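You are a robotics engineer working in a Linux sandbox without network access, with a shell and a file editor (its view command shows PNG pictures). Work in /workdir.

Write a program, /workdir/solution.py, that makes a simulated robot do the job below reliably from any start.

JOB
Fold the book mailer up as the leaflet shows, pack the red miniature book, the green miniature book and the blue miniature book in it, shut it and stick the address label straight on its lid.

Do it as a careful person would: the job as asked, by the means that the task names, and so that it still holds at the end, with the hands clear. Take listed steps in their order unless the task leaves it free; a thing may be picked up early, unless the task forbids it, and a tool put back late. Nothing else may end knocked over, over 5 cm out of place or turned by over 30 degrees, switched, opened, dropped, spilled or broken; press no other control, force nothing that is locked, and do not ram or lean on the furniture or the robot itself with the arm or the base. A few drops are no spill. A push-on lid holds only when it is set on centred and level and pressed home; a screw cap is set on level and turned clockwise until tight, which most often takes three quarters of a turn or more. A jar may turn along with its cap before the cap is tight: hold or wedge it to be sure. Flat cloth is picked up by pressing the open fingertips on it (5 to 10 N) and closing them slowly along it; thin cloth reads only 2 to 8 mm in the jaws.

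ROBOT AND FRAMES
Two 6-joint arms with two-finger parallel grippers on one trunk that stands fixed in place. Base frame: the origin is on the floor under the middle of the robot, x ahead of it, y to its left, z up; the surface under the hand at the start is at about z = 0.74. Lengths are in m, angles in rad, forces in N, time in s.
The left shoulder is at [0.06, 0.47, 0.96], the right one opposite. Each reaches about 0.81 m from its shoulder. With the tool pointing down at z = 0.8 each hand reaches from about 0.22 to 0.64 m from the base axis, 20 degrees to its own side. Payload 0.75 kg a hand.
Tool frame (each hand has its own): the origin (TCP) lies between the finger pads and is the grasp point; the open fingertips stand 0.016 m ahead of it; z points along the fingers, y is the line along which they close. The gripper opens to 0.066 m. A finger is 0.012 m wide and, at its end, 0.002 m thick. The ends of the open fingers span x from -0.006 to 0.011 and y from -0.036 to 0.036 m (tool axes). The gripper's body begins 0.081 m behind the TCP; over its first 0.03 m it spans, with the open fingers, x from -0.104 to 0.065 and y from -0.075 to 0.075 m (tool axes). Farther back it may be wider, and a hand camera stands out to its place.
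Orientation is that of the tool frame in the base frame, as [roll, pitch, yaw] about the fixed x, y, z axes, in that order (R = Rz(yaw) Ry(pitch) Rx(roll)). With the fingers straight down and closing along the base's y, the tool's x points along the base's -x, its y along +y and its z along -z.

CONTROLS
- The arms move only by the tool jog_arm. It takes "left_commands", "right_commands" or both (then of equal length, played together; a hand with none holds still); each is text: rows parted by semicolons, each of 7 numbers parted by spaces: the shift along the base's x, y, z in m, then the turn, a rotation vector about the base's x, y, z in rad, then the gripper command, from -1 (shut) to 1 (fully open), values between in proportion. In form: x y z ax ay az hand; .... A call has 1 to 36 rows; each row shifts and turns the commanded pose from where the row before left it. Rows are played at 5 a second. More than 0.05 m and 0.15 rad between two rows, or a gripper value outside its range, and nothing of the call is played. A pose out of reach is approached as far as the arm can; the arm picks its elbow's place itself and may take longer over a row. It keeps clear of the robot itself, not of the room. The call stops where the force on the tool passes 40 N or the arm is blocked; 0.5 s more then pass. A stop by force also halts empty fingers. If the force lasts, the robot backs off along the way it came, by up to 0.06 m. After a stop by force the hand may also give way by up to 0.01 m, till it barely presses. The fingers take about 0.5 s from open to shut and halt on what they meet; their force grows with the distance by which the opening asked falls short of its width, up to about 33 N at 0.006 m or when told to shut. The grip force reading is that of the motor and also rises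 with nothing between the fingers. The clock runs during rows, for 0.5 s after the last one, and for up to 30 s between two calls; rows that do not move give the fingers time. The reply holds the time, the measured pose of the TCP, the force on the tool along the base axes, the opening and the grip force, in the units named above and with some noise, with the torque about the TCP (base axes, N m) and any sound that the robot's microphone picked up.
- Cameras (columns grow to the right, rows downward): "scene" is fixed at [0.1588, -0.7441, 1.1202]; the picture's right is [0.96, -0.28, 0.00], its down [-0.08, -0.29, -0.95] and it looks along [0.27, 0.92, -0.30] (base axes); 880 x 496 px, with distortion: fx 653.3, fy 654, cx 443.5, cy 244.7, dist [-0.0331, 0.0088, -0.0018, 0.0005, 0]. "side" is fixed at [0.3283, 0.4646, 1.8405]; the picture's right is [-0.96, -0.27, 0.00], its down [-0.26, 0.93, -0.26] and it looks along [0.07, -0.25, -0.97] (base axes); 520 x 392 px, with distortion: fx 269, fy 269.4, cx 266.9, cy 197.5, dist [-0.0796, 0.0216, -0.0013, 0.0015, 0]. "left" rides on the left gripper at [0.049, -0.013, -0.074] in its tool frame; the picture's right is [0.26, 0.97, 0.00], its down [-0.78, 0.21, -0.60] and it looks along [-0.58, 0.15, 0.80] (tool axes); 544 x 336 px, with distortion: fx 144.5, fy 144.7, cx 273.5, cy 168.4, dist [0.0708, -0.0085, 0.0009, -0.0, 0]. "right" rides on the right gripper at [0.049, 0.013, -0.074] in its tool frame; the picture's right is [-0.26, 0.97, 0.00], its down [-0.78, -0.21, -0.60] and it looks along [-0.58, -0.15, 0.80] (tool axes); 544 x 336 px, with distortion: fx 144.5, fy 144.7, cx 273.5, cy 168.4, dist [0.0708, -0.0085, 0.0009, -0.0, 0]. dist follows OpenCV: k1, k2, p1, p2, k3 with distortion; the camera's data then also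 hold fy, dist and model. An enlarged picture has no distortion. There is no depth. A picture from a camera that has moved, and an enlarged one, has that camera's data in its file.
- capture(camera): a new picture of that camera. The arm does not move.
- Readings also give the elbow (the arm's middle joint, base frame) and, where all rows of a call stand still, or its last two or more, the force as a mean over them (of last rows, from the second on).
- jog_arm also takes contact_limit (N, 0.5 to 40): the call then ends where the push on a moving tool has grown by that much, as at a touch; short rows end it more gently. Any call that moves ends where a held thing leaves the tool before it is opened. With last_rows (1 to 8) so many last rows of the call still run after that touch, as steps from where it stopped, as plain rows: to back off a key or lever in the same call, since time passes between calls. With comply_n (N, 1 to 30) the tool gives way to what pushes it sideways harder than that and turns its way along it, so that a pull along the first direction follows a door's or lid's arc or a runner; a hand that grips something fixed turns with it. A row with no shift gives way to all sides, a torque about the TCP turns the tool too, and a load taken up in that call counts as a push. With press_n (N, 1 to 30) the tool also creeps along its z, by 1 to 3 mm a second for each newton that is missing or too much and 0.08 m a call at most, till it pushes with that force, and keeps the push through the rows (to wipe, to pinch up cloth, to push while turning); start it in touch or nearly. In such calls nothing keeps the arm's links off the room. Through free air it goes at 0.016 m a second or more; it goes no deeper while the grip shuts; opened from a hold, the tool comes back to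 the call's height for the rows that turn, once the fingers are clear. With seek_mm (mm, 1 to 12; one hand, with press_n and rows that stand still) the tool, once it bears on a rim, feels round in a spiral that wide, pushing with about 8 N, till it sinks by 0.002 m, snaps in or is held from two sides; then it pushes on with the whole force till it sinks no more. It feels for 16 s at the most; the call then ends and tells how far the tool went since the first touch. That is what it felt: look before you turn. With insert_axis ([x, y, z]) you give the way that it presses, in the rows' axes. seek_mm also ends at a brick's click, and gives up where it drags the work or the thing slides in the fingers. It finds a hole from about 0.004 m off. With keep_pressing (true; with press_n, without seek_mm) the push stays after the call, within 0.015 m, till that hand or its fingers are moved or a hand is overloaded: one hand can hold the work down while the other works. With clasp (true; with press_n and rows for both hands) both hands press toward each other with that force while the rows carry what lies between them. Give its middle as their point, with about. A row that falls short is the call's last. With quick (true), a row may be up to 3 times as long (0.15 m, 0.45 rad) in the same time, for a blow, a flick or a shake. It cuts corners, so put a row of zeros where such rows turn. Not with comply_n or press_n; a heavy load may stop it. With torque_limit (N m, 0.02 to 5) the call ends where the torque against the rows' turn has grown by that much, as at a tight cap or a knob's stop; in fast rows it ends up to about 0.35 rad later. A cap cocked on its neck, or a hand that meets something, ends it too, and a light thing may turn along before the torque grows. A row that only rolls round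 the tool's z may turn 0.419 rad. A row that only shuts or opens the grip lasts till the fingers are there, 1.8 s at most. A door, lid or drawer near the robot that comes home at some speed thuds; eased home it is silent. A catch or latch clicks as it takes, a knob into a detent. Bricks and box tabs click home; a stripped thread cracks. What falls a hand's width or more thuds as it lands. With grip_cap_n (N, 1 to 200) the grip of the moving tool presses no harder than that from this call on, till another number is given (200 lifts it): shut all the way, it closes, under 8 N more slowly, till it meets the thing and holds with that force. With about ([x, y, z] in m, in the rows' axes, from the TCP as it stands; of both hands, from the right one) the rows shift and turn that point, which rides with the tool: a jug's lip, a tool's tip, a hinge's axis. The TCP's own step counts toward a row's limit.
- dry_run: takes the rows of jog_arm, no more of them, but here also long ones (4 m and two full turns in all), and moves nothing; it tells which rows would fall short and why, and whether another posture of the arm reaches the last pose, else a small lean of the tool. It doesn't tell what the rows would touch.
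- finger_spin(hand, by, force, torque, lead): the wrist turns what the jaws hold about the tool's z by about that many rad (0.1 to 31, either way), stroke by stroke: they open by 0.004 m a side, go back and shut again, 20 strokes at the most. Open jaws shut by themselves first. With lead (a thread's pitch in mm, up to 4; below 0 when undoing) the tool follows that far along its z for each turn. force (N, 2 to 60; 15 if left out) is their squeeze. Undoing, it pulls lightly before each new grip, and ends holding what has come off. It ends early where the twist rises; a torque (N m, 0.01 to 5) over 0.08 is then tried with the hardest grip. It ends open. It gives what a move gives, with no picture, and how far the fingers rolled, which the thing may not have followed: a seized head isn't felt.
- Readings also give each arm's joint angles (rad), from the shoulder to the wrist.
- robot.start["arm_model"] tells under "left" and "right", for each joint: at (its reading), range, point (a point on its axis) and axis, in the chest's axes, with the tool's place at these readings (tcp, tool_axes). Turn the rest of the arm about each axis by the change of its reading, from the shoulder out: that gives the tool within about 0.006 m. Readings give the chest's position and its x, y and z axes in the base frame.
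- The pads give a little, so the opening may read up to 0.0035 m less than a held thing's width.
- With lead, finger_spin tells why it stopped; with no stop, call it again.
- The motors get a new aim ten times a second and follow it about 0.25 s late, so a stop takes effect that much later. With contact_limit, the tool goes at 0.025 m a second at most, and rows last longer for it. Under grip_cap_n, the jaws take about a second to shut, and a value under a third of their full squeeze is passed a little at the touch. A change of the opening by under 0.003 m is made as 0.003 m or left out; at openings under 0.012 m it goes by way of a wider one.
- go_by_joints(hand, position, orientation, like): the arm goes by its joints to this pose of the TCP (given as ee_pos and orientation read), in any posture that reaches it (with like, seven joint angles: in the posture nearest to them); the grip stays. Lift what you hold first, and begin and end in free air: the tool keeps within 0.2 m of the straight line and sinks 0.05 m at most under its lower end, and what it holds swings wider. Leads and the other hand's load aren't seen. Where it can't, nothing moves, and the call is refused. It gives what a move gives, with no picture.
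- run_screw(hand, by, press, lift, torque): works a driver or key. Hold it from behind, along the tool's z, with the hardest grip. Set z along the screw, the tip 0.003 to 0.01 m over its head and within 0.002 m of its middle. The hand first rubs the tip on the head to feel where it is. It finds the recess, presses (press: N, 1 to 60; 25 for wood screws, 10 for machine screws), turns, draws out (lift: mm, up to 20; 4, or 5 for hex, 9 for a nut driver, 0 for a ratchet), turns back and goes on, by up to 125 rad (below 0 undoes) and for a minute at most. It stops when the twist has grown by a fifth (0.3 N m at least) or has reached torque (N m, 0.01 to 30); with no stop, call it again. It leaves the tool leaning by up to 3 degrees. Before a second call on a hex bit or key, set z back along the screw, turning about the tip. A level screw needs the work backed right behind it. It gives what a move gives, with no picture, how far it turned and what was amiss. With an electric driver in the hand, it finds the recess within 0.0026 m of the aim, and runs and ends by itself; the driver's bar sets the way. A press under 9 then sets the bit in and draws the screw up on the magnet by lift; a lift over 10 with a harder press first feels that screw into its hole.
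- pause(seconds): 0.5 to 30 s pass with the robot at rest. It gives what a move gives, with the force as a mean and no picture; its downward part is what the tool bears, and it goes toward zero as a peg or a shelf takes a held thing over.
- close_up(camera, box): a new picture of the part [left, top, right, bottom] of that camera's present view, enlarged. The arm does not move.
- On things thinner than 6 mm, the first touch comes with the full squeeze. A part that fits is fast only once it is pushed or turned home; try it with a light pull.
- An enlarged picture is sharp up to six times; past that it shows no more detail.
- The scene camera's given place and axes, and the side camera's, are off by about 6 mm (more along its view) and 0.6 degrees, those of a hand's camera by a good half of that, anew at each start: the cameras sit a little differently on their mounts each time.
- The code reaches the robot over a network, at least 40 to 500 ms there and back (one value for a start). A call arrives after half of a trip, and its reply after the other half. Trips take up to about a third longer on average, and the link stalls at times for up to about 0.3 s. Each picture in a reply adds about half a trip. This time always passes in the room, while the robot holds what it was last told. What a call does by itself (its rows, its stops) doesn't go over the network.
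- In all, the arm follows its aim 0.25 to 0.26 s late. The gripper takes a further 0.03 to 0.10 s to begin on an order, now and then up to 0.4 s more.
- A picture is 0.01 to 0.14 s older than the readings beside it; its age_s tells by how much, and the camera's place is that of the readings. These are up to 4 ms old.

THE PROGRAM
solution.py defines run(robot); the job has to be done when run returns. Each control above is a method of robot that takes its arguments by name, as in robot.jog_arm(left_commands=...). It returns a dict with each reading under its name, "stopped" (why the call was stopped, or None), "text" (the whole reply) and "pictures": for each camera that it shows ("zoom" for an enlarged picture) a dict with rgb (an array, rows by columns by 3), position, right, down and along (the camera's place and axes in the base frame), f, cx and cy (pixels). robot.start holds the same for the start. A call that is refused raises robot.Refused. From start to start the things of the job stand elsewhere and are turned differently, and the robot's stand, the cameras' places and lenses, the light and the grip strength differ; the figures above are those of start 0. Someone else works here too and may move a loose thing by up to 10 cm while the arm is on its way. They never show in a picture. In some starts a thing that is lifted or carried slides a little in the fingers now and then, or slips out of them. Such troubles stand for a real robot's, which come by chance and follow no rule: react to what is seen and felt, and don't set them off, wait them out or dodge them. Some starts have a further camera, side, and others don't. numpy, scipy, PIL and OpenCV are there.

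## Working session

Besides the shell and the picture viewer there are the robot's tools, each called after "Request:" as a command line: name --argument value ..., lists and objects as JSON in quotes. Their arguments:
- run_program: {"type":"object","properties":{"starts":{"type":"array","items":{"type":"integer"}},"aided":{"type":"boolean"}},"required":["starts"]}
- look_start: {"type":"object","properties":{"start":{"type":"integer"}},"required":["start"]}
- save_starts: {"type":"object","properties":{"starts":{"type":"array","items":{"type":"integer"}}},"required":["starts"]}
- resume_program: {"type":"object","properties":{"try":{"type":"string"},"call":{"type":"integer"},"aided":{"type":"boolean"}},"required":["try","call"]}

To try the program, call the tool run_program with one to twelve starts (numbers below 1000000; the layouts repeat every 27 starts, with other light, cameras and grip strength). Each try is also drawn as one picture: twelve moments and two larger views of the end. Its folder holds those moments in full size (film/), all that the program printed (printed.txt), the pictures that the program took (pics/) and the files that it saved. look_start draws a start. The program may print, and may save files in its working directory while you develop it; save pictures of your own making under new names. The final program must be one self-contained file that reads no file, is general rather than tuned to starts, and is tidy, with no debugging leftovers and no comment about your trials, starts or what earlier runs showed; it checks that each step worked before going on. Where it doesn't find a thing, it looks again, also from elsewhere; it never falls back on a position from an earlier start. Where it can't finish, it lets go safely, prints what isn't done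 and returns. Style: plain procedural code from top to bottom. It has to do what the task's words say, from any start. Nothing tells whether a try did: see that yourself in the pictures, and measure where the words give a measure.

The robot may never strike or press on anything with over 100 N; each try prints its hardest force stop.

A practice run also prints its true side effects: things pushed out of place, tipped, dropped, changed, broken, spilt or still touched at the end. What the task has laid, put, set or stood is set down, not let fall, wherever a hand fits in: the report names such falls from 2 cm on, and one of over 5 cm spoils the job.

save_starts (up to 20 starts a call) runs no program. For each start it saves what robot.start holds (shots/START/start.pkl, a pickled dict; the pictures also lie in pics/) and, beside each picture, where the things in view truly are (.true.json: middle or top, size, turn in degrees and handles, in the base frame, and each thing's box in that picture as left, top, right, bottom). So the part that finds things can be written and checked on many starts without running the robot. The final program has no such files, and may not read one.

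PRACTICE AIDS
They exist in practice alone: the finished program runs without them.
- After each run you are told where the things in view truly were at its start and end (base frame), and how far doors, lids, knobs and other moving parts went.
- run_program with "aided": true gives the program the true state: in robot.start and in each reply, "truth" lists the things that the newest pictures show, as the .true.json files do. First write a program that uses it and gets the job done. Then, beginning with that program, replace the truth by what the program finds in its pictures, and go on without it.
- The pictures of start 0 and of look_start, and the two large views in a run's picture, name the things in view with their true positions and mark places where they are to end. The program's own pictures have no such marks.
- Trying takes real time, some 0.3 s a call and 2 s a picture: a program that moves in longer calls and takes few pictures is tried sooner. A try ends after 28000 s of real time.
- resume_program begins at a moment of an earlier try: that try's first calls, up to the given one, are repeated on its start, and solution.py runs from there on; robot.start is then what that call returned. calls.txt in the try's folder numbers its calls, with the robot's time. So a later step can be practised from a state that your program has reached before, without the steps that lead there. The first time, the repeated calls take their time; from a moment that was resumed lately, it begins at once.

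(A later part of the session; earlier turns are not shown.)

```bash
cd /workdir && cat dev/i_place.py
```

```text
# ---------------------------------------------------------------- keeping track of the mailer and making room for a step

PLACES = np.stack(np.meshgrid(np.arange(0.29, 0.445, 0.01), np.arange(-0.12, 0.245, 0.01),
                              np.radians(np.arange(-125, -54, 5))), -1).reshape(-1, 3)
AMPLE = 18 * MM
SLIDING = pointing(160, 15)


def fold(name):
    return S['folds'].get(name, 0.0)


def expect(folds):
    S['folds'] = {**S['folds'], **folds}


def distance(a, b):
    """How far the mailer's parts travel between two places."""
    return np.linalg.norm((a - b)[..., :2], axis=-1) + 0.13 * np.abs((a - b)[..., 2])


def views_of(cameras):
    o, B = box_frame()
    around = (np.r_[card_points(S['folds']), card_points({}) * 0.6] * 1.15) @ B.T + o
    return [make_view(look(name, around if name in HANDS else None), 3 if name in S['pinch'] else 1) for name in cameras]


def locate(*loose, untouched=False):
    """Look at the mailer with the hands' cameras; the named creases may stand anywhere. Returns how far it has moved."""
    views, before = views_of(HANDS), S['box']
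    fit = fit_mailer(views, before, S['folds'], loose)
    if not (agrees(fit, 0.45) and fit[2] >= 30 or S['pinch']):
        fit = max(fit, search_mailer(views, before, S['folds'], loose), key=lambda fit: likeness(views, *fit[:2]))
    if untouched and distance(before, fit[0]) < 12 * MM:
        fit = edge_fit(views, before, fit[1], loose, (7, 5, 4, 3), 2 * MM)
    report(views, loose, fit)  # DEV
    if not agrees(fit, 0.28):
        raise Trouble('the mailer does not look as expected')
    S['box'], S['folds'] = fit[:2]
    return distance(before, S['box'])


def confirm(*loose):
    """Look again just before touching the mailer."""
    if locate(*loose, untouched=True) > 20 * MM:
        raise Trouble('the mailer has been moved')


def parked(hand, place=None):
    for u, v in [(205, -20), (205, -60), (235, -80), (260, -120), (300, -150)]:
        target = pose(hand, (u, v, 185), pointing(180, 23, 0), 66, place=place)
        if ease(hand, *target[:2]) > 0:
            break
    return target


def park(*hands):
    """Wait beside the mailer, looking at it, out of the other hand's way."""
    for hand in hands:
        if hand in S['pinch']:
            let_go(hand)
        if np.linalg.norm(parked(hand)[0] - aimed(hand)[0]) > 25 * MM or S['grip'][hand] < OPEN / 2:
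            go({hand: parked(hand)})


def ease(hand, p, R):
    """How far tool poses lie within the arm's reach and the wrist's range, as a length."""
    wrist = p - 0.2 * R[..., 2] - S['model'][hand]['point'][1]
    span = np.linalg.norm(wrist, axis=-1)
    rise = np.arcsin(wrist[..., 2] / span) + np.arccos(np.clip((0.306 ** 2 + span ** 2 - 0.3 ** 2) / (0.612 * span), -1, 1))
    forearm = unit(wrist - 0.306 * (np.cos(rise)[..., None] * unit(wrist * [1, 1, 0]) + np.sin(rise)[..., None] * UP))
    bend = np.degrees(np.arccos((forearm * R[..., 2]).sum(-1)))
    twist = np.degrees(np.arccos(np.clip((unit(cross(forearm, R[..., 2])) * R[..., 1]).sum(-1), -1, 1)))
    return np.min([0.59 - span, (np.degrees(rise) - 10.7) * 4 * MM, (bend - 12) * 2 * MM, (172 - twist) * 2 * MM], 0)


def at_places(points, places):
    """Points given in the mailer's axes, for each place of the mailer."""
    B = Rotation.from_euler('z', places[:, 2:]).as_matrix()
    return points @ B.transpose(0, 2, 1) + np.c_[places[:, :2], np.full(len(places), TABLE + HALF)][:, None]


def thinned(points, cell):
    return points[np.unique((points / cell).round(), axis=0, return_index=True)[1]]


def hands_room(stances, places):
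    """For each place of the mailer, the least room that the hands have in the stances (hand, pose) on it."""
    o, B = box_frame()
    room, low = np.full(len(places), np.inf), []
    for hand, (p, R, gap, _) in stances:
        frame = at_places(np.r_[[p - o], p - o + R.T] @ B, places)
        room = np.minimum(room, ease(hand, frame[:, 0], (frame[:, 1:] - frame[:, :1]).transpose(0, 2, 1)))
        low += [[*(p - o + R @ ball[:3]) @ B, ball[3]] for ball in tool_balls(gap)]
    low = thinned(np.array([ball for ball in low if ball[2] - ball[3] < 0.11]), 12 * MM)
    within = room > -AMPLE
    middles = at_places(low[:, :3], places[within])
    gaps = [to_thing(middles, ROBOT_STAND) - 12 * MM] + [to_thing(middles, thing) for thing in S['things'].values()]
    room[within] = np.minimum(room[within], (np.min(gaps, 0) - low[:, 3]).min(1))
    return room


def card_room(places):
    """For each place of the mailer, its distance from the other things."""
    frames = panel_frames(S['folds']).values()
    edges = np.concatenate([EDGE[EDGE_PANEL == k] @ R.T + t for k, (R, t) in enumerate(frames)])
    points = at_places(thinned(edges[edges[:, 2] < 0.1], 20 * MM), places)
    return np.min([to_thing(points, thing).min(1) for thing in [ROBOT_STAND, *S['things'].values()]], 0)


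def pinch_place(hand):
    """Where along the front wall a hand takes it: near its own corner, unless a wing stands there or soon will."""
    return -20 if len(S['packed']) == len(COLOURS) or fold(hand + ' wing') > 45 else 52


def on_front(hand, height=34, force=0, gap=0, v=-51.5, place=None):
    """The pose that pinches the front wall."""
    return pose(hand, (S['pinch'].get(hand, pinch_place(hand)), v, height), facing(pointing(180, 25)[:, 2], (0, 1, 0)), gap, push=(0, 0, -force), place=place)


def pinch_stances(hand):
    return [(hand, on_front(hand, 85, 0, 44)), (hand, on_front(hand, gap=44))]


def steady_front(hand):
    """Pinch the front wall upright and press the mailer onto the table with it."""
    if S['pinch'].get(hand) == pinch_place(hand):
        return
    park(OTHER[hand])
    if hand in S['pinch']:
        let_go(hand)

    def over(height):
        return on_front(hand, height, 0, 44, swung('front', fold('front'), (0, -114, 0))[0][1])

    go({hand: over(90)}, True)
    confirm()
    move(hand, over(85), over(55), on_front(hand, gap=44), speed=0.08)
    move(hand, *[on_front(hand, gap=gap) for gap in (25, 8, 0, 0, 0)], on_front(hand, force=10))
    if jaws(hand) < 1.2:
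        raise Trouble('the front wall is not between the fingers')
    S['pinch'][hand] = pinch_place(hand)
    expect({'front': 90})


def carry(hand, target):
    """Draw the mailer to another place by its pinched front wall."""
    start, idle = S['box'], OTHER[hand]
    steady_front(hand)
    go({idle: parked(idle, max(start, target, key=lambda place: -SIDE[idle] * place[1]))})
    move(hand, *[on_front(hand, 37, place=start + part * (target - start)) for part in np.linspace(0, 1, 6)],
         on_front(hand, place=target), on_front(hand, force=10, place=target), speed=0.08)
    S['box'] = target
    park(idle)


def on_flap(hand, height, force=0, place=None):
    if fold('lid') >= 20:
        return pose(hand, (80 if fold('lid') > 68 else 98.5, -20, height + 62.5), pointing(180, 30, 90), push=(0, 0, -force), place=place)
    return pose(hand, (135, 83 if fold('back') < 8 else 20, height), SLIDING, push=(0, 0, -force), place=place)


def slide(target):
    """Slide the mailer over the table with a fingertip at either side, on a flat flap, on the top of a side wall or on the lid."""
    def together(*stages):
        if play({hand: glide(hand, [on_flap(hand, *stage) for stage in stages]) for hand in HANDS}):
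            raise Trouble('the mailer does not slide')

    go({hand: on_flap(hand, 20 + fold('base')) for hand in HANDS}, True)
    confirm()
    start = S['box']
    far = distance(start, target)
    together((20, 0), (5, 0), (3.5, 6))
    together(*[(3.5, 6, start + part * (target - start)) for part in np.linspace(0, 1 + 6 * MM / max(far, 0.02), 2 + int(far / 0.007))[1:]])
    S['box'] = target
    expect({'base': 0})
    unload(*HANDS, rise=30)


def best_place(stances, moving):
    """The place with most room for the stances that is near, square and free to go to: its merit, room and the place."""
    places = np.r_[[S['box']], PLACES[PLACES[:, 0] > S['nearest']]]
    room = hands_room(stances, places)
    room[1:] = np.minimum(room[1:], hands_room(moving, places[1:]) + AMPLE / 2)
    chosen = np.r_[0, 1 + np.argsort(-room[1:])[:2500]]
    places, clear = places[chosen], card_room(places[chosen])
    room = np.minimum(room[chosen], clear)
    merit = np.minimum(room, AMPLE) - 0.025 * distance(places, S['box']) - 0.015 * np.abs(places[:, 2] + np.pi / 2)
    merit[0] += 7 * MM
    for k in np.argsort(-merit):
        if card_room(places[0] + np.linspace(0, 1, 8)[:, None] * (places[k] - places[0])).min() >= min(clear[0], 8 * MM) - MM:
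            return merit[k], room[k], places[k] if k else None


def bring(stances, hands):
    """Move the mailer to where one of the hands has room for a step with stances(hand); returns that hand."""
    for _ in range(4):
        plans = []
        for hand in hands:
            movers = [OTHER[hand], hand] if fold('front') > 60 and fold('lid') < 20 else [None]
            movers.sort(key=lambda mover: mover and hands_room(pinch_stances(mover), S['box'][None])[0] < 0)
            moving = pinch_stances(movers[0]) if movers[0] else [(each, on_flap(each, 4)) for each in HANDS]
            plans.append((*best_place(stances(hand), moving), hand, movers[0]))
        _, room, target, hand, mover = max(plans, key=lambda plan: plan[0])
        print('   plan', stances.__name__, hand, '%.0f' % (room / MM), None if target is None else (target * [1000, 1000, 57.3]).round())  # DEV
        if target is None:
            break
        carry(mover, target) if mover else slide(target)
        locate('base')
    return hand
```

```bash
cd /workdir && cat dev/j_fold.py dev/k_side.py
```

```text
# ---------------------------------------------------------------- the front and back walls

ON_LID, ON_BASE = pointing(140, 20, 20), pointing(130, 22, -40)
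AT_EDGE, UNDER = pointing(172, 14, 90), pointing(180, 55, 90)
LOWER = lower_finger(UNDER)
TIPPING, BEHIND_FRONT, ON_FLAP = pointing(188, 28, 85), pointing(94, 39, -90), pointing(180, 8, 170)


def hold(hand, u, v, axes, brace=(0, 0), gap=0):
    """Press the mailer onto the table with the fingertips."""
    move(hand, pose(hand, (u, v, 6), axes, gap), pose(hand, (u, v, 3.5), axes, gap, push=(0, 0, -3)), speed=0.06)
    for force in (18, 13, 8):
        if not play({hand: glide(hand, [pose(hand, (u, v, 3.5), axes, gap, push=(*brace, -force))])}):
            break
    expect({'base': 0})


def at_wing(hand, angle, push=0.0, out=0.0, down=0.0, above=0.0):
    """The pose with a fingertip against the edge of the wing, as that rises."""
    x, r = swung('right wing', angle, (146 + out, 174, above))
    return pose(hand, x, AT_EDGE, 36, LOWER, -push * r[:, 0] - down * UP)


def under_wing(hand, u, height):
    return pose(hand, (u, 180, height), UNDER, 66, LOWER)


def under_lid(hand, angle):
    x, r = swung('back', angle, (86, 180, 0))
    return pose(hand, x, facing(pointing(180, 55 + 15 * min(1, angle / 45))[:, 2], -LOWER * r[:, 2]), 66, LOWER)


def back_stances(hand):
    holder = OTHER[hand]
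    return [(holder, pose(holder, (75, 170, 3), ON_LID)), (holder, pose(holder, (20, -10, 3), ON_BASE))] + [
        (hand, target) for target in (at_wing(hand, 0, out=7), under_wing(hand, 154, 2), under_lid(hand, 5), under_lid(hand, 45),
                                      under_lid(hand, 92), drawn_back(under_lid(hand, 45), 75))]


def lift_wing(hand):
    """Bend the flat wing up a little by friction: a fingertip on the table presses on its edge, then rises with it."""
    holder, wing = OTHER[hand], hand + ' wing'
    go({holder: pose(holder, (75, 170, 20), ON_LID), hand: at_wing(hand, 0, out=9, above=12)}, True)
    confirm()
    move(holder, pose(holder, (75, 170, 15), ON_LID))
    hold(holder, 75, 170, ON_LID, brace=(-3, 0))
    for force in (9, 11, 13):
        locate()
        move(hand, at_wing(hand, 0, out=4, above=3), at_wing(hand, 0, 0, 3, 2), at_wing(hand, 0, 3, 0, 3), at_wing(hand, 0, force, 0, 2), speed=0.02)
        follow(hand, lambda angle: at_wing(hand, angle, force), 0, 23, LOWER, speed=0.02, stray=np.array([-1 / 7, 0, 0]))
        move(hand, at_wing(hand, 12, 4), at_wing(hand, 8, out=8), at_wing(hand, 0, out=12, above=12), speed=0.03)
        expect({wing: 9})
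        locate(wing)
        if fold(wing) > 6.5:
            return unload(holder)
    raise Trouble('the wing does not lift')


def raise_back():
    """Get a finger under the lid by its wing and swing lid and back wall up."""
    hand = bring(back_stances, [hand for hand in HANDS if fold(hand + ' wing') > 6.5] or HANDS)
    holder = OTHER[hand]
    if fold(hand + ' wing') < 6.5:
        lift_wing(hand)
    go({hand: under_wing(hand, 158, 12), holder: pose(holder, (20, -10, 20), ON_BASE)}, True)
    hold(holder, 20, -10, ON_BASE)
    confirm()
    move(hand, under_wing(hand, 151, 4), under_wing(hand, 148, 2), under_wing(hand, 136, 2), speed=0.02)
    move(hand, under_wing(hand, 86, 3))
    move(hand, *[under_lid(hand, angle) for angle in (*np.linspace(5, 92, 12), 75, 60, 45)], speed=0.08)
    expect({'back': 35})
    withdraw(hand, 75)
    unload(holder, rise=40)
    park(*HANDS)
    locate('back', 'base')


def on_back(hand, angle):
    return pose(hand, swung('back', angle, (65, 92, 4))[0], TIPPING)


def behind_front(hand, v, height, force=0):
    return pose(hand, (30, v, height), BEHIND_FRONT, 66, 1, (0, 0, -force))


def under_front(hand, angle, force=0):
    return behind_front(hand, *swung('front', angle, (0, -102, 0))[0][1:], force)


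def round_lid(hand, angle, u=78, wider=0, force=0):
    """The pose that has the lid between the fingers, from the side."""
    x = swung('back', angle, (u, np.interp(angle, [120, 150], [145, 135]), max(0, u - 92) * 0.12 - wider / 2))[0]
    r = swung('back', min(angle, 142), x)[1]
    return pose(hand, x, facing(pointing(180, np.interp(angle, [90, 140], [54, 38]))[:, 2], r[:, 2]),
                np.interp(angle, [110, 140], [14, 22]) + wider, -1, (0, 0, -force))


def crease_stances(hand):
    holder = OTHER[hand]
    return [(holder, pose(holder, (195, 0, height), ON_FLAP, 60)) for height in (3, 90)] + [
        (hand, round_lid(hand, *x)) for x in [(42, 165, 36), (34,), (90,), (125,), (160,), (76, 165, 26)]]


def front_stances(hand):
    holder = OTHER[hand]
    return crease_stances(holder) + [
        (holder, target) for target in (on_back(holder, 69), on_back(holder, 15), pose(holder, (55, 0, 3), TIPPING))] + [
        (hand, target) for target in (behind_front(hand, -116, 80), behind_front(hand, -92, 4), under_front(hand, 100), under_front(hand, 155))]


def bear_down(hand, on_wall):
    """Press an overfolded wall down by and by, so that its ears give way and it comes to its stop."""
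    for angle, force in [(140, 4), (146, 8), (152, 10), (158, 11), (162, 12), (164, 14), (164, 14), (164, 14)]:
        press(hand, *[on_wall(hand, angle, force=force)] * 3)


def raise_front():
    """Tip the base up by pressing the back wall down, set it down with a finger under the front wall, and crease that."""
    hand = bring(front_stances, HANDS)
    holder, back = OTHER[hand], fold('back')
    go({holder: on_back(holder, back + 35 - fold('base')), hand: behind_front(hand, -116, 80 + fold('base'))}, True)
    confirm('base')
    if fold('front') < 30:
        if fold('base') < 10:
            move(holder, *[on_back(holder, angle) for angle in np.linspace(back + 5, back - 19, 4)], speed=0.06)
        move(hand, behind_front(hand, -112, 35), behind_front(hand, -100, 10), behind_front(hand, -92, 4), speed=0.08)
        move(holder, on_back(holder, back + 5), speed=0.08)
    else:
        move(hand, behind_front(hand, -122, 30), under_front(hand, 20), speed=0.08)
    move(holder, pose(holder, (55, 12, 50), TIPPING), pose(holder, (55, 0, 30), TIPPING), speed=0.08)
    hold(holder, 55, 0, TIPPING)
    expect({'front': max(15, fold('front'))})
    locate()
    follow(hand, lambda angle: under_front(hand, angle), 30, 100, 1, speed=0.06, within=5)
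    move(hand, *[under_front(hand, angle) for angle in (80, 60, 48)], speed=0.08)
    unload(holder, rise=10)
    hold(holder, 55, 33, TIPPING)
    follow(hand, lambda angle: under_front(hand, angle), 50, 128, 1, speed=0.06, within=3)
    move(holder, pose(holder, (55, 33, 3.5), TIPPING, push=(0, 0, -8)))
    bear_down(hand, under_front)
    move(hand, *[under_front(hand, angle) for angle in (145, 120, 100, 80, 60)], behind_front(hand, -115, 80), speed=0.1)
    expect({'front': 92, 'left front ear': -40, 'right front ear': -40})
    go({hand: pose(hand, (150, -70, 110), pointing(140, 20, 0), 60)})
    locate('front', 'left front ear', 'right front ear')
    if fold('front') > 60:
        crease_back(holder)
    else:
        unload(holder, rise=90)
        park(*HANDS)


def crease_back(hand=None):
    """Take the lid between the fingers and fold the back wall well past upright; the hand, if named, now holds the base down."""
    holding = hand is not None
    if not holding:
        hand = bring(crease_stances, HANDS)
        park(*HANDS)
    holder = OTHER[hand]
    go({holder: pose(holder, (195, 0, 90), ON_FLAP, 60)})
    hold(holder, 195, 0, ON_FLAP, gap=60)
    if holding:
        unload(hand, rise=90)
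    go({hand: pose(hand, (170, 40, 110), pointing(180, 40, 90), 50)})
    go({hand: round_lid(hand, fold('back') + 8, 165, 36)}, True)
    confirm('back')
    back = fold('back')
    move(hand, round_lid(hand, back, 155, 36), round_lid(hand, back, 78, 36), round_lid(hand, back), speed=0.08)
    follow(hand, lambda angle: round_lid(hand, angle), back, 130, -1, speed=0.08, within=4)
    bear_down(hand, round_lid)
    move(hand, *[round_lid(hand, angle) for angle in np.linspace(145, 78, 8)], round_lid(hand, 76, 78, 26), round_lid(hand, 76, 165, 26), speed=0.1)
    expect({'back': 80, 'lid': -5, hand + ' wing': -20, 'left back ear': -40, 'right back ear': -40})
    unload(holder, rise=60)
    park(*HANDS)
    locate('back', 'front', hand + ' wing', 'left back ear', 'right back ear')


# ---------------------------------------------------------------- the ears and the side walls

OUTER = lower_finger(pointing(180, 30, 90))
INNER = -lower_finger(pointing(180, 10, -90))


def on_wing(hand, angle, gap=0, back=0):
    """The pose that takes a wing of the upright lid between the fingers, or so many mm short of it."""
    R, t = panel_frames({**S['folds'], 'right wing': angle})['right wing']
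    return drawn_back(pose(hand, R @ [120, 165, 0] + t / MM + 1.5 * UP, facing(R @ (-0.5, -0.87, 0), -R[:, 2]), gap), back)


def bend_stances(hand):
    return pinch_stances(OTHER[hand]) + [(hand, on_wing(hand, *x)) for x in [(0, 44, 60), (0,), (-40,), (-17, 36, 60)]]


def bend_wing(hand):
    """Bend a wing backward, so that the side flap does not catch it."""
    bring(bend_stances, [hand])
    steady_front(OTHER[hand])
    go({hand: on_wing(hand, 5, 44, 60)}, True)
    confirm('back')
    move(hand, on_wing(hand, 5, 44, 60), *[on_wing(hand, 5, gap) for gap in (44, 20, 0, 0, 0)], speed=0.08)
    if jaws(hand) < 1.2:
        raise Trouble('the wing is not between the fingers')
    move(hand, *[on_wing(hand, *x) for x in [(-10,), (-25,), (-40,), (-40,), (-28,), (-17, 8), (-17, 36), (-17, 36), (-17, 36, 60)]], speed=0.08)
    expect({hand + ' wing': -17})
    park(hand)
    locate('back')


def round_flap(hand, way, crease, height, u, out, gap):
    """The pose with one fingertip so far along from a flap's crease and so far out from the mailer's middle."""
    lean = np.interp(u, [-10, 38], [58 + 2 * way, 48]) - max(0, 35 - height) / 5
    return pose(hand, (crease + u, way * out, height), facing(pointing(180, lean)[:, 2], (0, -1, 0)), gap, way)


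def flap_path(hand, way, wall, crease, height, length, angle, dip=0):
    """Poses that come up to an upright flap, sweep it round its crease, pinch it flat on its wall, and let go.

    A sweep that dips so many mm at first spares a wall that is not held."""
    def at(u, out, gap, above=0):
        return round_flap(hand, way, crease, height + above, u, out, gap)

    radius, bent = length - 13, np.radians(min(angle, 0))
    outside = wall + 27 - 0.75 * length * np.sin(bent)
    sweep = [at(4 + radius * np.cos(a), wall - radius * np.sin(a), np.interp(a, [0, 1.4], [12, 66]), np.interp(a, [0.8, 1.7], [-dip, 0]))
             for a in np.linspace(bent, 2.1, 10)]
    pinch = [at(-14, 25, 36)] + [at(-14, min(49.5, 54 - gap), gap) for gap in (20, 10, 0, 0, 0)]
    release = [at(-12, 52.5 - gap, gap) for gap in (20, 40, length + 9, length + 9)]
    return at(length + 21, outside + 2, 12, 35), [at(length * np.cos(bent) - 9, outside, 12, -dip)] + sweep, pinch, release + [drawn_back(release[-1], 85)]


def pinch_flap(hand, path):
    go({hand: path()[0]}, True)
    confirm()
    start, sweep, pinch, release = path()
    move(hand, start, *sweep, speed=0.08)
    move(hand, *pinch, speed=0.06)
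    move(hand, *release, speed=0.08)


def path_stances(hand, path):
    start, sweep, pinch, release = path
    return [(hand, target) for target in (start, *sweep[::3], pinch[-1], release[-1])]


def ear_path(hand, wall):
    return flap_path(hand, 1 if wall == 'back' else -1, swung('back', fold(wall), (0, 86, 0))[0][1], 100, 35, 47,
                     fold('%s %s ear' % (hand, wall)), 22 * (wall == 'back'))


def on_inner(raised, bend, d):
    """Place (u, height) on the outside of the inner wall, d mm from its crease."""
    R, t = panel_frames({'right outer': raised, 'right top': min(bend, 90), 'right inner': max(0, bend - 90)})['right inner']
    return (R @ [173.1 + d, 0, -2] + t / MM + 1.5 * UP)[[0, 2]]


def under_flap(hand, u, height, lean=30):
    return pose(hand, (u, -28, height), pointing(180, lean, 90), 66, OUTER)


def raise_stances(hand):
    return pinch_stances(OTHER[hand]) + [(hand, under_flap(hand, *x)) for x in [
        (248, 90), (248, 5), (216, 5), on_inner(50, 0, 36), (*on_inner(90, 75, 36), 45), (175, 125)]]


def ear_stances(hand):
    return raise_stances(hand) + path_stances(hand, ear_path(hand, 'back')) + path_stances(hand, ear_path(hand, 'front'))


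def fold_ear(hand, wall):
    """Fold an ear of the front or back wall in."""
    ear = '%s %s ear' % (hand, wall)
    bring(ear_stances, [hand])
    steady_front(OTHER[hand])
    S['swept'].add(ear)
    pinch_flap(hand, lambda: ear_path(hand, wall))
    expect({ear: 100, wall: max(fold(wall), 84)})
    park(hand)
    locate(ear, 'back')


def raise_flap(hand):
    """Lift the mailer to get a finger under a side flap, stand that up and break its upper crease."""
    holder = OTHER[hand]
    bring(raise_stances, [hand])
    steady_front(holder)
    go({hand: under_flap(hand, 248, 90)})
    confirm()
    move(holder, on_front(holder), on_front(holder, 60, v=-48.5), speed=0.06)
    move(hand, *[under_flap(hand, *x) for x in [(248, 10), (240, 5), (216, 5)]], speed=0.08)
    move(holder, on_front(holder), on_front(holder, force=10), speed=0.06)
    move(hand, *[under_flap(hand, *on_inner(a, 0, np.interp(a, [10, 40], [42, 36]))) for a in range(10, 91, 10)],
         *[under_flap(hand, *on_inner(90, bend, 36), 30 + bend / 5) for bend in (20, 40, 60, 78)], speed=0.08)
    move(hand, *[under_flap(hand, *x) for x in [(*on_inner(90, 40, 40), 33), (140, 112), (175, 125)]], speed=0.1)
    expect({hand + ' outer': 50, hand + ' top': 26})
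    park(hand)
    locate(hand + ' outer', hand + ' wing')


def astride(hand, height, gap, force=0, u=100, lean=0.5):
    """The pose that takes a side wall between the fingers."""
    return pose(hand, (u, -22, height), pointing(180, lean, -90), gap, push=(0, 0, -force))


def behind_flap(hand, u, height, lean, gap):
    return pose(hand, (u, -22, height), pointing(180, lean, -90 + np.interp(u, [70, 190], [0, 15]) * (height > 70)), gap, INNER)


def rolling(hand, bend, d):
    """The pose with one finger on the inner wall as it is rolled down, and the other backing the outer wall."""
    lean = np.interp(bend, [70, 110, 145], [24, 17, -3])
    u, height = on_inner(90, bend, d)
    backing = np.interp(bend, [60, 85, 108, 125], [132, 128, 109, 105])
    return behind_flap(hand, u, height, lean, max(13, (backing - u) / np.cos(np.radians(lean))))


def looks_closed(hand):
    return fold(hand + ' outer') > 78 and fold(hand + ' top') + fold(hand + ' inner') > 155


def wall_closed(hand):
    """Whether a side wall looks closed, after it has clicked or has been pressed home twice."""
    return S['pressed'][hand] >= 2 and looks_closed(hand)


def way_to_roll(hand):
    """Poses that stand the side flap up and roll it; one that is rolled already is taken by its outer wall."""
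    roll = [rolling(hand, *x) for x in [(35, 20), (60, 20), (85, 26), (108, 36), (125, 44), (140, 48), (150, 48), (158, 46)]]
    if looks_closed(hand):
        return [astride(hand, height, 30) for height in (118, 75, 40, 20)]
    if fold(hand + ' inner') > 35:
        return [pose(hand, (u, -22, height), pointing(180, 24, -90), 66, -INNER) for u, height in [(170, 115), (165, 46), (135, 48), (112, 52)]] + roll[3:]
    return [behind_flap(hand, *x) for x in [(195, 135, 8, 10), (192, 80, 8, 10), (140, 86, 12, 24)]] + roll


def roll_stances(hand):
    return pinch_stances(OTHER[hand]) + [(hand, target) for target in (
        *way_to_roll(hand), astride(hand, 6, 0), astride(hand, 17, 0, lean=-3), astride(hand, 118, 26))]


def squeeze_wall(hand):
    """Squeeze the side wall shut low down; rolling the hand meanwhile lifts the tab along the floor to its slot."""
    for _ in range(4):
        middle = 104.5 - jaws(hand) / 2
        limit_grip(hand, 8)
        move(hand, *[astride(hand, 17, 0, 6, middle, -3)] * 3, astride(hand, 17, 0, 0, middle, -3))
        middle = 104.5 - jaws(hand) / 2
        limit_grip(hand, FULL_GRIP)
        move(hand, *[astride(hand, 17 + 2 * f, 0, 0, middle + f * (100 - middle), -3 + 10 * f) for f in (0.2, 0.4, 0.6, 0.8, 1, 1, 1)])
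        print('   squeezed %.1f' % jaws(hand))  # DEV
        if jaws(hand) < 11:
            break
    move(hand, *[astride(hand, 19, 0)] * 3)


def roll_flap(hand):
    """Roll the inner wall down over the ears, stroke its tab into the slot and press the wall home from above."""
    holder = OTHER[hand]
    bring(roll_stances, [hand])
    steady_front(holder)
    go({hand: way_to_roll(hand)[0]})
    confirm()
    way, clicks = way_to_roll(hand), S['clicks']
    move(hand, *way[:3], speed=0.08)
    move(hand, *way[3:], speed=0.04)
    expect({hand + ' ' + name: 90 for name in ('outer', 'top', 'inner', 'back ear', 'front ear')})
    squeeze_wall(hand)
    for force in (8, 12, 16, 16):
        if S['clicks'] > clicks:
            break
        print('   stroke', force)  # DEV
        limit_grip(hand, 4)
        press(hand, *[astride(hand, 26, 0)] * 2, speed=0.03)
        limit_grip(hand, force)
        press(hand, *[astride(hand, 26, 0)] * 2, astride(hand, 24, 0, 0.8 * force), astride(hand, 8, 0, 1.25 * force), speed=0.02)
    limit_grip(hand, 8)
    press(hand, *[astride(hand, 15, 0)] * 2)
    limit_grip(hand, FULL_GRIP)
    press(hand, *[astride(hand, 15, 26)] * 3)
    move(hand, astride(hand, 17, 26), astride(hand, 78, 26), speed=0.1)
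    move(hand, *[astride(hand, 78, 1, u=99.5)] * 2, astride(hand, 68, 1, u=99.5), speed=0.06)
    press(hand, astride(hand, 65, 1, 17, 99.5), speed=0.06)
    S['pressed'][hand] += 1 + (S['clicks'] > clicks)
    unload(hand, rise=40)
    expect({'back': 90, 'lid': 0})
    park(*HANDS)
    locate(hand + ' outer', 'back')
```

```bash
cd /workdir && cat dev/l_pack.py dev/m_shut.py
```

```text
# ---------------------------------------------------------------- packing the books

PACKING_LEAN = 18
SLOTS = {'red': 59, 'green': -59, 'blue': 0}
BOOK_VIEWS = [(0.36, 0.44, 8), (0.48, 0.46, 20), (0.30, 0.56, 0), (0.42, 0.28, 20)]


def comfortable(hand, p, R):
    """Whether a tool pose lies well within the arm's reach."""
    try:
        q = posture(hand, p, R)
    except Trouble:
        return False
    return np.linalg.norm(p - 0.2 * R[:, 2] - S['model'][hand]['point'][1]) < 0.585 and q[4] > 0.2 and abs(q[5]) < 2.98


def lies_inside(place):
    return to_thing(np.r_[place[:2], TABLE], dict(place=S['box'], size=np.array([0.17, 0.07, 0.01]))) < 0


def across_mailer(place):
    """A place's u and v on the mailer, in mm."""
    return (place - S['box'])[:2] @ about_z(S['box'][2])[:2, :2] / MM


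def book_top(place):
    """The height of a book's top, by what it lies on."""
    if lies_inside(place):
        return TABLE + 2 * HALF + BOOK[2] * MM
    on_board = 'board' not in S['things'] or to_thing(np.r_[place[:2], TABLE], S['things']['board']) < 0
    return TABLE + BOARD_HEIGHT * on_board + BOOK[2] * MM


def note_book(colour, place):
    S['things'][colour] = dict(place=place, size=np.r_[BOOK[:2] * MM, book_top(place) - TABLE])


def see_book(pics, colour, middle, reach):
    """Look for a book in pictures and note where it lies; False if it is not seen."""
    place = middle
    for within in (reach, 0.02):
        place = find_rectangle(pics, colour, BOOK[:2], level(book_top(place)), place[:2], within)
        if place is None:
            return False
    note_book(colour, place)
    return True


def find_books(wanted):
    """Look over the table, from several places if need be, till the wanted books are found."""
    pics = []
    for hand, (x, y, lean) in [('left', view) for view in BOOK_VIEWS] + [('right', (0.36, -0.1, 15)), ('left', (0.3, 0.12, 0))]:
        if hand == 'right' or y < 0.2:
            park(OTHER[hand])
        go({hand: (np.array([x, y, 1.0]), pointing(0, lean), OPEN)})
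        pics.append(look(hand))
        if len(pics) > 1:
            wanted = [colour for colour in wanted if not see_book(pics, colour, np.array([0.48, 0.25]), np.array([0.32, 0.5]))]
        if not wanted:
            return
    raise Trouble('the %s book was not found' % wanted[0])


def note_board():
    """The board that the books lie on in a row."""
    middles = np.array([S['things'][colour]['place'][:2] for colour in COLOURS])
    along = np.linalg.svd(middles - middles.mean(0))[2][0]
    S['things']['board'] = dict(place=np.r_[middles.mean(0), np.arctan2(along[1], along[0])], size=np.array([0.32, 0.12, BOARD_HEIGHT]))


def book_grip(top, yaw):
    """A hand and its tool's axes across a book, as near as the arm allows to those that it is packed with."""
    ways = [(abs(lean - PACKING_LEAN) + 1.2 * abs(skew) + 2 * abs(tilt), end, lean, skew, tilt) for end in (90, -90)
            for lean in (18, 24, 12, 6, 0) for skew in (0, 5, -5, 10, -10) for tilt in (0, 5, -5)]
    for hand in HANDS:
        for _, end, lean, skew, tilt in sorted(ways):
            azimuth = np.degrees(yaw) + end + skew
            R = turn(about_z(np.radians(azimuth))[:, 0] * np.radians(tilt)) @ pointing(azimuth, lean, 180)
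            if all(comfortable(hand, top + height * MM * UP - R @ TIP, R) for height in (-10, 60)):
                return hand, R
    raise Trouble('a book is out of reach')


def take_book(colour, depth):
    """Pick a book up across its width, with the fingertips so many mm below its top; returns the hand."""
    def at(height, gap=OPEN):
        return top + height * MM * UP - R @ TIP, R, gap, FREE

    seen_by = None
    for _ in range(6):
        place = S['things'][colour]['place']
        top = np.r_[place[:2], book_top(place)]
        hand, R = book_grip(top, place[2])
        if hand == seen_by and np.linalg.norm(aimed(hand)[0] - at(60)[0]) + 0.05 * np.linalg.norm(turn_of(R @ aimed(hand)[1].T)) < 20 * MM:
            break
        park(*[other for other in HANDS if other != hand])
        go({hand: at(60)})
        seen_by = hand if see_book([look(hand)], colour, place, 0.13) else find_books([colour])
    else:
        raise Trouble('the %s book cannot be made out' % colour)
    del S['things'][colour]
    move(hand, at(8), speed=0.1)
    settle([hand])
    move(hand, at(-depth), speed=0.04)
    settle([hand], tries=1)
    limit_grip(hand, 22)
    S['held'][hand] = at(-depth, 0)
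    move(hand, *[at(-depth, 0)] * 5, at(15, 0), speed=0.05)
    move(hand, at(45, 0), speed=0.15)
    S['load'][hand] = np.array([[*(R.T @ (about_z(place[2]) @ [x, y, depth - 8]) + TIP / MM), 13] for x in (-17, 17) for y in (-29, 0, 29)]) * MM
    check_book(hand)
    return hand


def check_book(hand):
    print('   grip %.1f' % jaws(hand))  # DEV
    if not 45 < jaws(hand) < 59:
        del S['held'][hand]
        raise Trouble('the book is not in the hand')


def in_mailer(hand, u, height, gap, force=0, v=2):
    """A pose in the open mailer; u counts to the right for either hand."""
    return pose(hand, (u * SIDE[hand], v, height), pointing(90, PACKING_LEAN, 180), gap, push=(0, 0, -force))


def pack_stances(hand):
    return [(hand, in_mailer(hand, u, height, 54)) for u in (-32, 32) for height in (10, 100)] + [
        (hand, in_mailer(hand, u, 100, 66, v=-22)) for u in (-20, 20)]


def lay_book(hand, u, height, gap):
    """Lower the held book into the mailer till the fingertips are at a height, and let go of it."""
    for _ in range(3):
        go({hand: in_mailer(hand, u, 100, 0)})
        check_book(hand)
        if locate(untouched=True) < 10 * MM:
            break
    move(hand, in_mailer(hand, u, 100, 0), in_mailer(hand, u, height + 20, 0), speed=0.08)
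    settle([hand])
    move(hand, in_mailer(hand, u, height, 0), speed=0.04)
    del S['held'][hand]
    S['load'][hand] = NO_LOAD
    move(hand, *[in_mailer(hand, u, height, gap)] * 4, in_mailer(hand, u, 32, gap), speed=0.06)
    limit_grip(hand, FULL_GRIP)


def push_book(hand, start, end, v):
    """Push a book along the mailer's floor with the shut fingers."""
    def behind(u, height, spare=0):
        return in_mailer(hand, side * (u - BOOK[0] / 2 - 6 - spare), height, 0, v=np.clip(v + 5 - side, -1, 12))

    side, start, end = np.sign(end), start * np.sign(end), abs(end)
    move(hand, behind(start, 85, 10), behind(start, 32, 10), behind(start, 10, 10), speed=0.08)
    settle([hand], tries=1)
    follow(hand, lambda u: behind(u, 10), start - 8, end, speed=0.03)
    move(hand, behind(end, 12, 6), behind(end, 30, 10), speed=0.08)


def look_in(hand, colour, u):
    """Look down into the mailer for a book near u: its u and v in mm, and how far it reaches to either side."""
    move(hand, in_mailer(hand, u / 3, 85, S['grip'][hand] / MM), in_mailer(hand, u / 3, 100, 66, v=-22), speed=0.15)
    locate(untouched=True)
    o, B = box_frame()
    pics, top = [look(hand)], level(book_top(S['box']))
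    place = find_rectangle(pics, colour, BOOK[:2], top, (o + u * MM * B[:, 0])[:2], 0.04, S['box'][2] + np.radians(np.arange(-24, 25, 4)))
    if place is None:
        place = find_rectangle(pics, colour, BOOK[:2], top, o[:2], 0.08, ANY_TURN)
    if place is None or not lies_inside(place):
        raise Trouble('the %s book is not in the mailer' % colour)
    u, v = across_mailer(place)
    skew = place[2] - S['box'][2]
    print('   book', colour, np.round([u, v, (np.degrees(skew) + 90) % 180 - 90], 1), true_books())  # DEV
    return u, v, np.abs([np.cos(skew), np.sin(skew)]) @ BOOK[:2] / 2


def pack_book(colour):
    """Lay a book on the mailer's floor: the first two are pushed to the ends, the last goes between them."""
    slot = SLOTS[colour]
    if colour not in S['things']:
        find_books([colour])
    hand, inside = 'left', lies_inside(S['things'][colour]['place'])
    if inside:
        u = across_mailer(S['things'].pop(colour)['place'])[0]
    else:
        u = np.sign(slot) * 28 if slot else np.clip(np.mean(list(S['packed'].values())), -6, 6)
    bring(pack_stances, [hand])
    park(OTHER[hand])
    if hand in S['pinch']:
        let_go(hand)
    if inside:
        go({hand: in_mailer(hand, 0, 100, 66)})
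    else:
        hand = take_book(colour, 10 if slot else 7)
        lay_book(hand, u, *((8, 61) if slot else (18, 58)))
    u, v, half = look_in(hand, colour, u)
    aim = slot
    for _ in range(3 if slot else 0):
        short = min(abs(slot), 88 - half) - u * np.sign(slot)
        if short < 2 or half > 38:
            break
        aim = slot if abs(u) < 45 else aim + np.sign(slot) * short
        push_book(hand, u, aim, v)
        u, v, half = look_in(hand, colour, slot)
    S['packed'][colour] = u - np.sign(slot) * half


# ---------------------------------------------------------------- shutting the mailer


def on_top(name, lid, tuck, u, beyond, off=0.0):
    """A point (u, v, height) on the outside of the lid or the tuck, so many mm beyond the crease between them."""
    R, t = panel_frames({'back': 90, 'lid': lid, 'tuck': tuck})[name]
    return R @ [u, 214.3 + beyond, -2 - off] + t / MM + 1.5 * UP


def wing_path(hand):
    return flap_path(hand, 1, on_top('lid', fold('lid'), 0, 0, -50)[1], 92, 114, 54, fold(hand + ' wing'))


def wing_stances(hand):
    return pinch_stances(OTHER[hand]) + path_stances(hand, wing_path(hand))


def fold_wing(hand):
    """Fold a wing of the lid right over, so that it stays in."""
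    bring(wing_stances, [hand])
    steady_front(OTHER[hand])
    pinch_flap(hand, lambda: wing_path(hand))
    expect({hand + ' wing': 102})
    park(hand, OTHER[hand])
    locate(hand + ' wing', 'lid')


def round_wing(hand, d, gap):
    return pose(hand, on_top('lid', fold('lid'), 0, 92, -42, -d), pointing(100, 42, 180), gap)


def set_wing(hand):
    """Take the wing loosely between the fingers, so that it stands square to the lid."""
    go({hand: round_wing(hand, 85, 44)}, True)
    confirm()
    move(hand, round_wing(hand, 85, 44), round_wing(hand, 40, 44), speed=0.06)
    settle([hand])
    move(hand, *[round_wing(hand, 40, gap) for gap in (20, 5, 5, 5, 5, 20, 30, 30)], round_wing(hand, 85, 30), speed=0.08)
    expect({hand + ' wing': 90})


def on_wall(hand, height, force=0, u=98.5):
    return pose(hand, (u, -5, height), pointing(180, 43, 90), push=(0, 0, -force))


def press_wall(hand):
    """Hold the mailer down by the top of a side wall, clear of the lid."""
    go({hand: on_wall(hand, 95)}, True)
    confirm()
    for u in (98.5, 96, 101):
        move(hand, on_wall(hand, 85, u=u), on_wall(hand, 70, u=u), speed=0.06)
        settle([hand])
        press(hand, on_wall(hand, 66, 3, u), on_wall(hand, 66, 12, u), speed=0.04)
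        print('   on wall', tip(hand))  # DEV
        if tip(hand)[2] > 61:
            return
        let_go(hand, 0, 30)
    raise Trouble('the finger slips off the side wall')


def round_tuck(hand, lid, tuck, gap=0, d=27):
    r = turn([np.radians(lid + tuck), 0, 0])
    along = r @ pointing(180, np.interp(lid + tuck, [0, 40], [16, 5]))[:, 2]
    return pose(hand, on_top('tuck', lid, tuck, 25, d, -2), facing(along, r @ (0, -1, 0)), gap)


def crease_tuck(hand):
    """Take the tuck between the fingers from above and turn it over toward the robot."""
    go({hand: round_tuck(hand, fold('lid'), fold('tuck'), 36, 80)}, True)
    confirm()
    lid, tuck = fold('lid'), fold('tuck')
    move(hand, round_tuck(hand, lid, tuck, 36, 80), *[round_tuck(hand, lid, tuck, gap) for gap in (36, 15, 0, 0, 0)], speed=0.08)
    move(hand, *[round_tuck(hand, lid + f * (-12 - lid), tuck + f * (106 - tuck)) for f in np.linspace(0.1, 1, 10)], speed=0.08)
    move(hand, *[round_tuck(hand, *x) for x in [(-8, 90), (-4, 70), (0, 53, 8), (0, 53, 30), (0, 53, 30), (0, 53, 30, 80)]], speed=0.08)
    expect({'lid': 0, 'tuck': 53})
    park(hand)
    if locate('tuck', 'lid') > 8 * MM:
        raise Trouble('the mailer has slid away')
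    if fold('tuck') < 38:
        raise Trouble('the tuck has not folded')


def over_lid(hand, lid, gap, back, lean=0.0, force=0, off=0):
    """The pose with the far finger on the lid, so far back from the tuck's crease."""
    along = turn([np.radians(lean), 0, 0]) @ pointing(180, 14 - 0.4 * lean)[:, 2]
    return pose(hand, on_top('lid', lid, 0, 20, -back, off), facing(along, (0, -1, 0)), gap, -1, (0, 0, -force))


def lid_pinched(hand, lid, tuck=122):
    """The pose that pinches lid and tuck together at their crease, so that the tuck points in behind the front wall."""
    lean = np.interp(lid, [27, 70], [0, 26])
    slope = np.radians(lid - lean)
    corner = np.radians(180 - tuck) - slope
    d = np.interp(lid, [10, 50], [30, 22])
    back = d * np.cos(corner) / np.cos(slope)
    return over_lid(hand, lid, back * np.sin(slope) + d * np.sin(corner) + 3, back, lean)


def over_tuck(hand, lid, tuck):
    """The pose with the near finger on the tuck and the far one well behind the lid."""
    point = on_top('tuck', lid, tuck, 20, 32)
    return pose(hand, point, facing(pointing(180, 14)[:, 2], (0, -1, 0)), on_top('lid', lid, 0, 20, -25)[1] + 13 - point[1], 1)


def press_lid(hand):
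    """Press the lid's front edge down."""
    move(hand, over_lid(hand, 78, 66, 30, 6, 2), over_lid(hand, 90, 66, 28, 6, 3), speed=0.04)
    press(hand, *[over_lid(hand, 90, 66, 28, 6, 14)] * 2)
    print('   lid pressed', tip(hand, -1))  # DEV
    S['pressed']['lid'] += 1
    expect({'lid': 90, 'tuck': 90})


def shut_lid(hand):
    """Fold the tuck down, lead it in behind the front wall and press the lid home."""
    go({hand: drawn_back(over_tuck(hand, fold('lid'), 20), 15)}, True)
    confirm('lid')
    lid = fold('lid')
    move(hand, drawn_back(over_tuck(hand, lid, 20), 15), *[over_tuck(hand, lid, tuck) for tuck in range(20, 120, 16)], speed=0.04)
    move(hand, *[lid_pinched(hand, lid + 10)] * 3, speed=0.03)
    print('   corner', tip(hand) - tip_of(hand, aimed(hand)))  # DEV
    if tip(hand)[2] > tip_of(hand, aimed(hand))[2] + 9:
        raise Trouble('the fingers do not get round the tuck')
    if lid < 30:
        follow(hand, lambda angle: lid_pinched(hand, angle), lid + 10, 45, -1, within=4)
    follow(hand, lambda angle: lid_pinched(hand, angle), max(45, lid + 10), 75, -1, within=2)
    press(hand, *[over_lid(hand, *x) for x in [(75, 37, 33, 19, 2), (76, 44, 33, 12, 2), (76, 44, 33, 12, 2), (77, 54, 32, 8, 2)]], spin=0.25)
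    press_lid(hand)


def lid_stances(hand):
    holder = OTHER[hand]
    return label_stances('right') + [(each, round_wing(each, d, 44)) for each in HANDS for d in (40, 85)] + [
        (holder, on_wall(holder, 66)), (holder, on_wall(holder, 95))] + [(hand, target) for target in (
            round_tuck(hand, 0, 0, 36, 80), round_tuck(hand, -6, 53), round_tuck(hand, -12, 106), round_tuck(hand, 0, 53, 30, 80),
            drawn_back(over_tuck(hand, 0, 20), 15), lid_pinched(hand, 45), lid_pinched(hand, 80), over_lid(hand, 90, 66, 28, 6))]


def close_lid():
    """Square the wings, fold the tuck and shut the lid, while one hand holds the mailer down."""
    hand = bring(lid_stances, HANDS)
    holder = OTHER[hand]
    park(*HANDS)
    set_wing(holder)
    press_wall(holder)
    if fold('tuck') < 38:
        crease_tuck(hand)
    set_wing(hand)
    S['pressed']['lid'] = 0
    shut_lid(hand)
    let_go(holder, 0, 50)
    unload(hand, rise=50)
    park(*HANDS)
    locate('lid', 'tuck')


def reopen_stances(hand):
    return [(OTHER[hand], on_wall(OTHER[hand], height)) for height in (66, 95)] + [
        (hand, round_tuck(hand, *x)) for x in [(fold('lid'), fold('tuck'), 36, 80), (fold('lid'), fold('tuck')), (-12, 106), (0, 53, 30, 80)]]


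def reopen_lid():
    """Draw a half-shut lid up again by its tuck."""
    hand = bring(reopen_stances, HANDS)
    park(*HANDS)
    press_wall(OTHER[hand])
    crease_tuck(hand)
    let_go(OTHER[hand], 0, 50)
    park(*HANDS)
    locate('lid', 'left wing', 'right wing')


def home_stances(hand):
    return [(hand, over_lid(hand, lid, 66, 30, 6)) for lid in (55, 90)]


def press_home():
    """Press a nearly shut lid once more."""
    hand = bring(home_stances, HANDS)
    park(*HANDS)
    go({hand: over_lid(hand, 55, 66, 30, 6)})
    confirm()
    press_lid(hand)
    unload(hand, rise=50)
    park(*HANDS)
    locate('lid')
```

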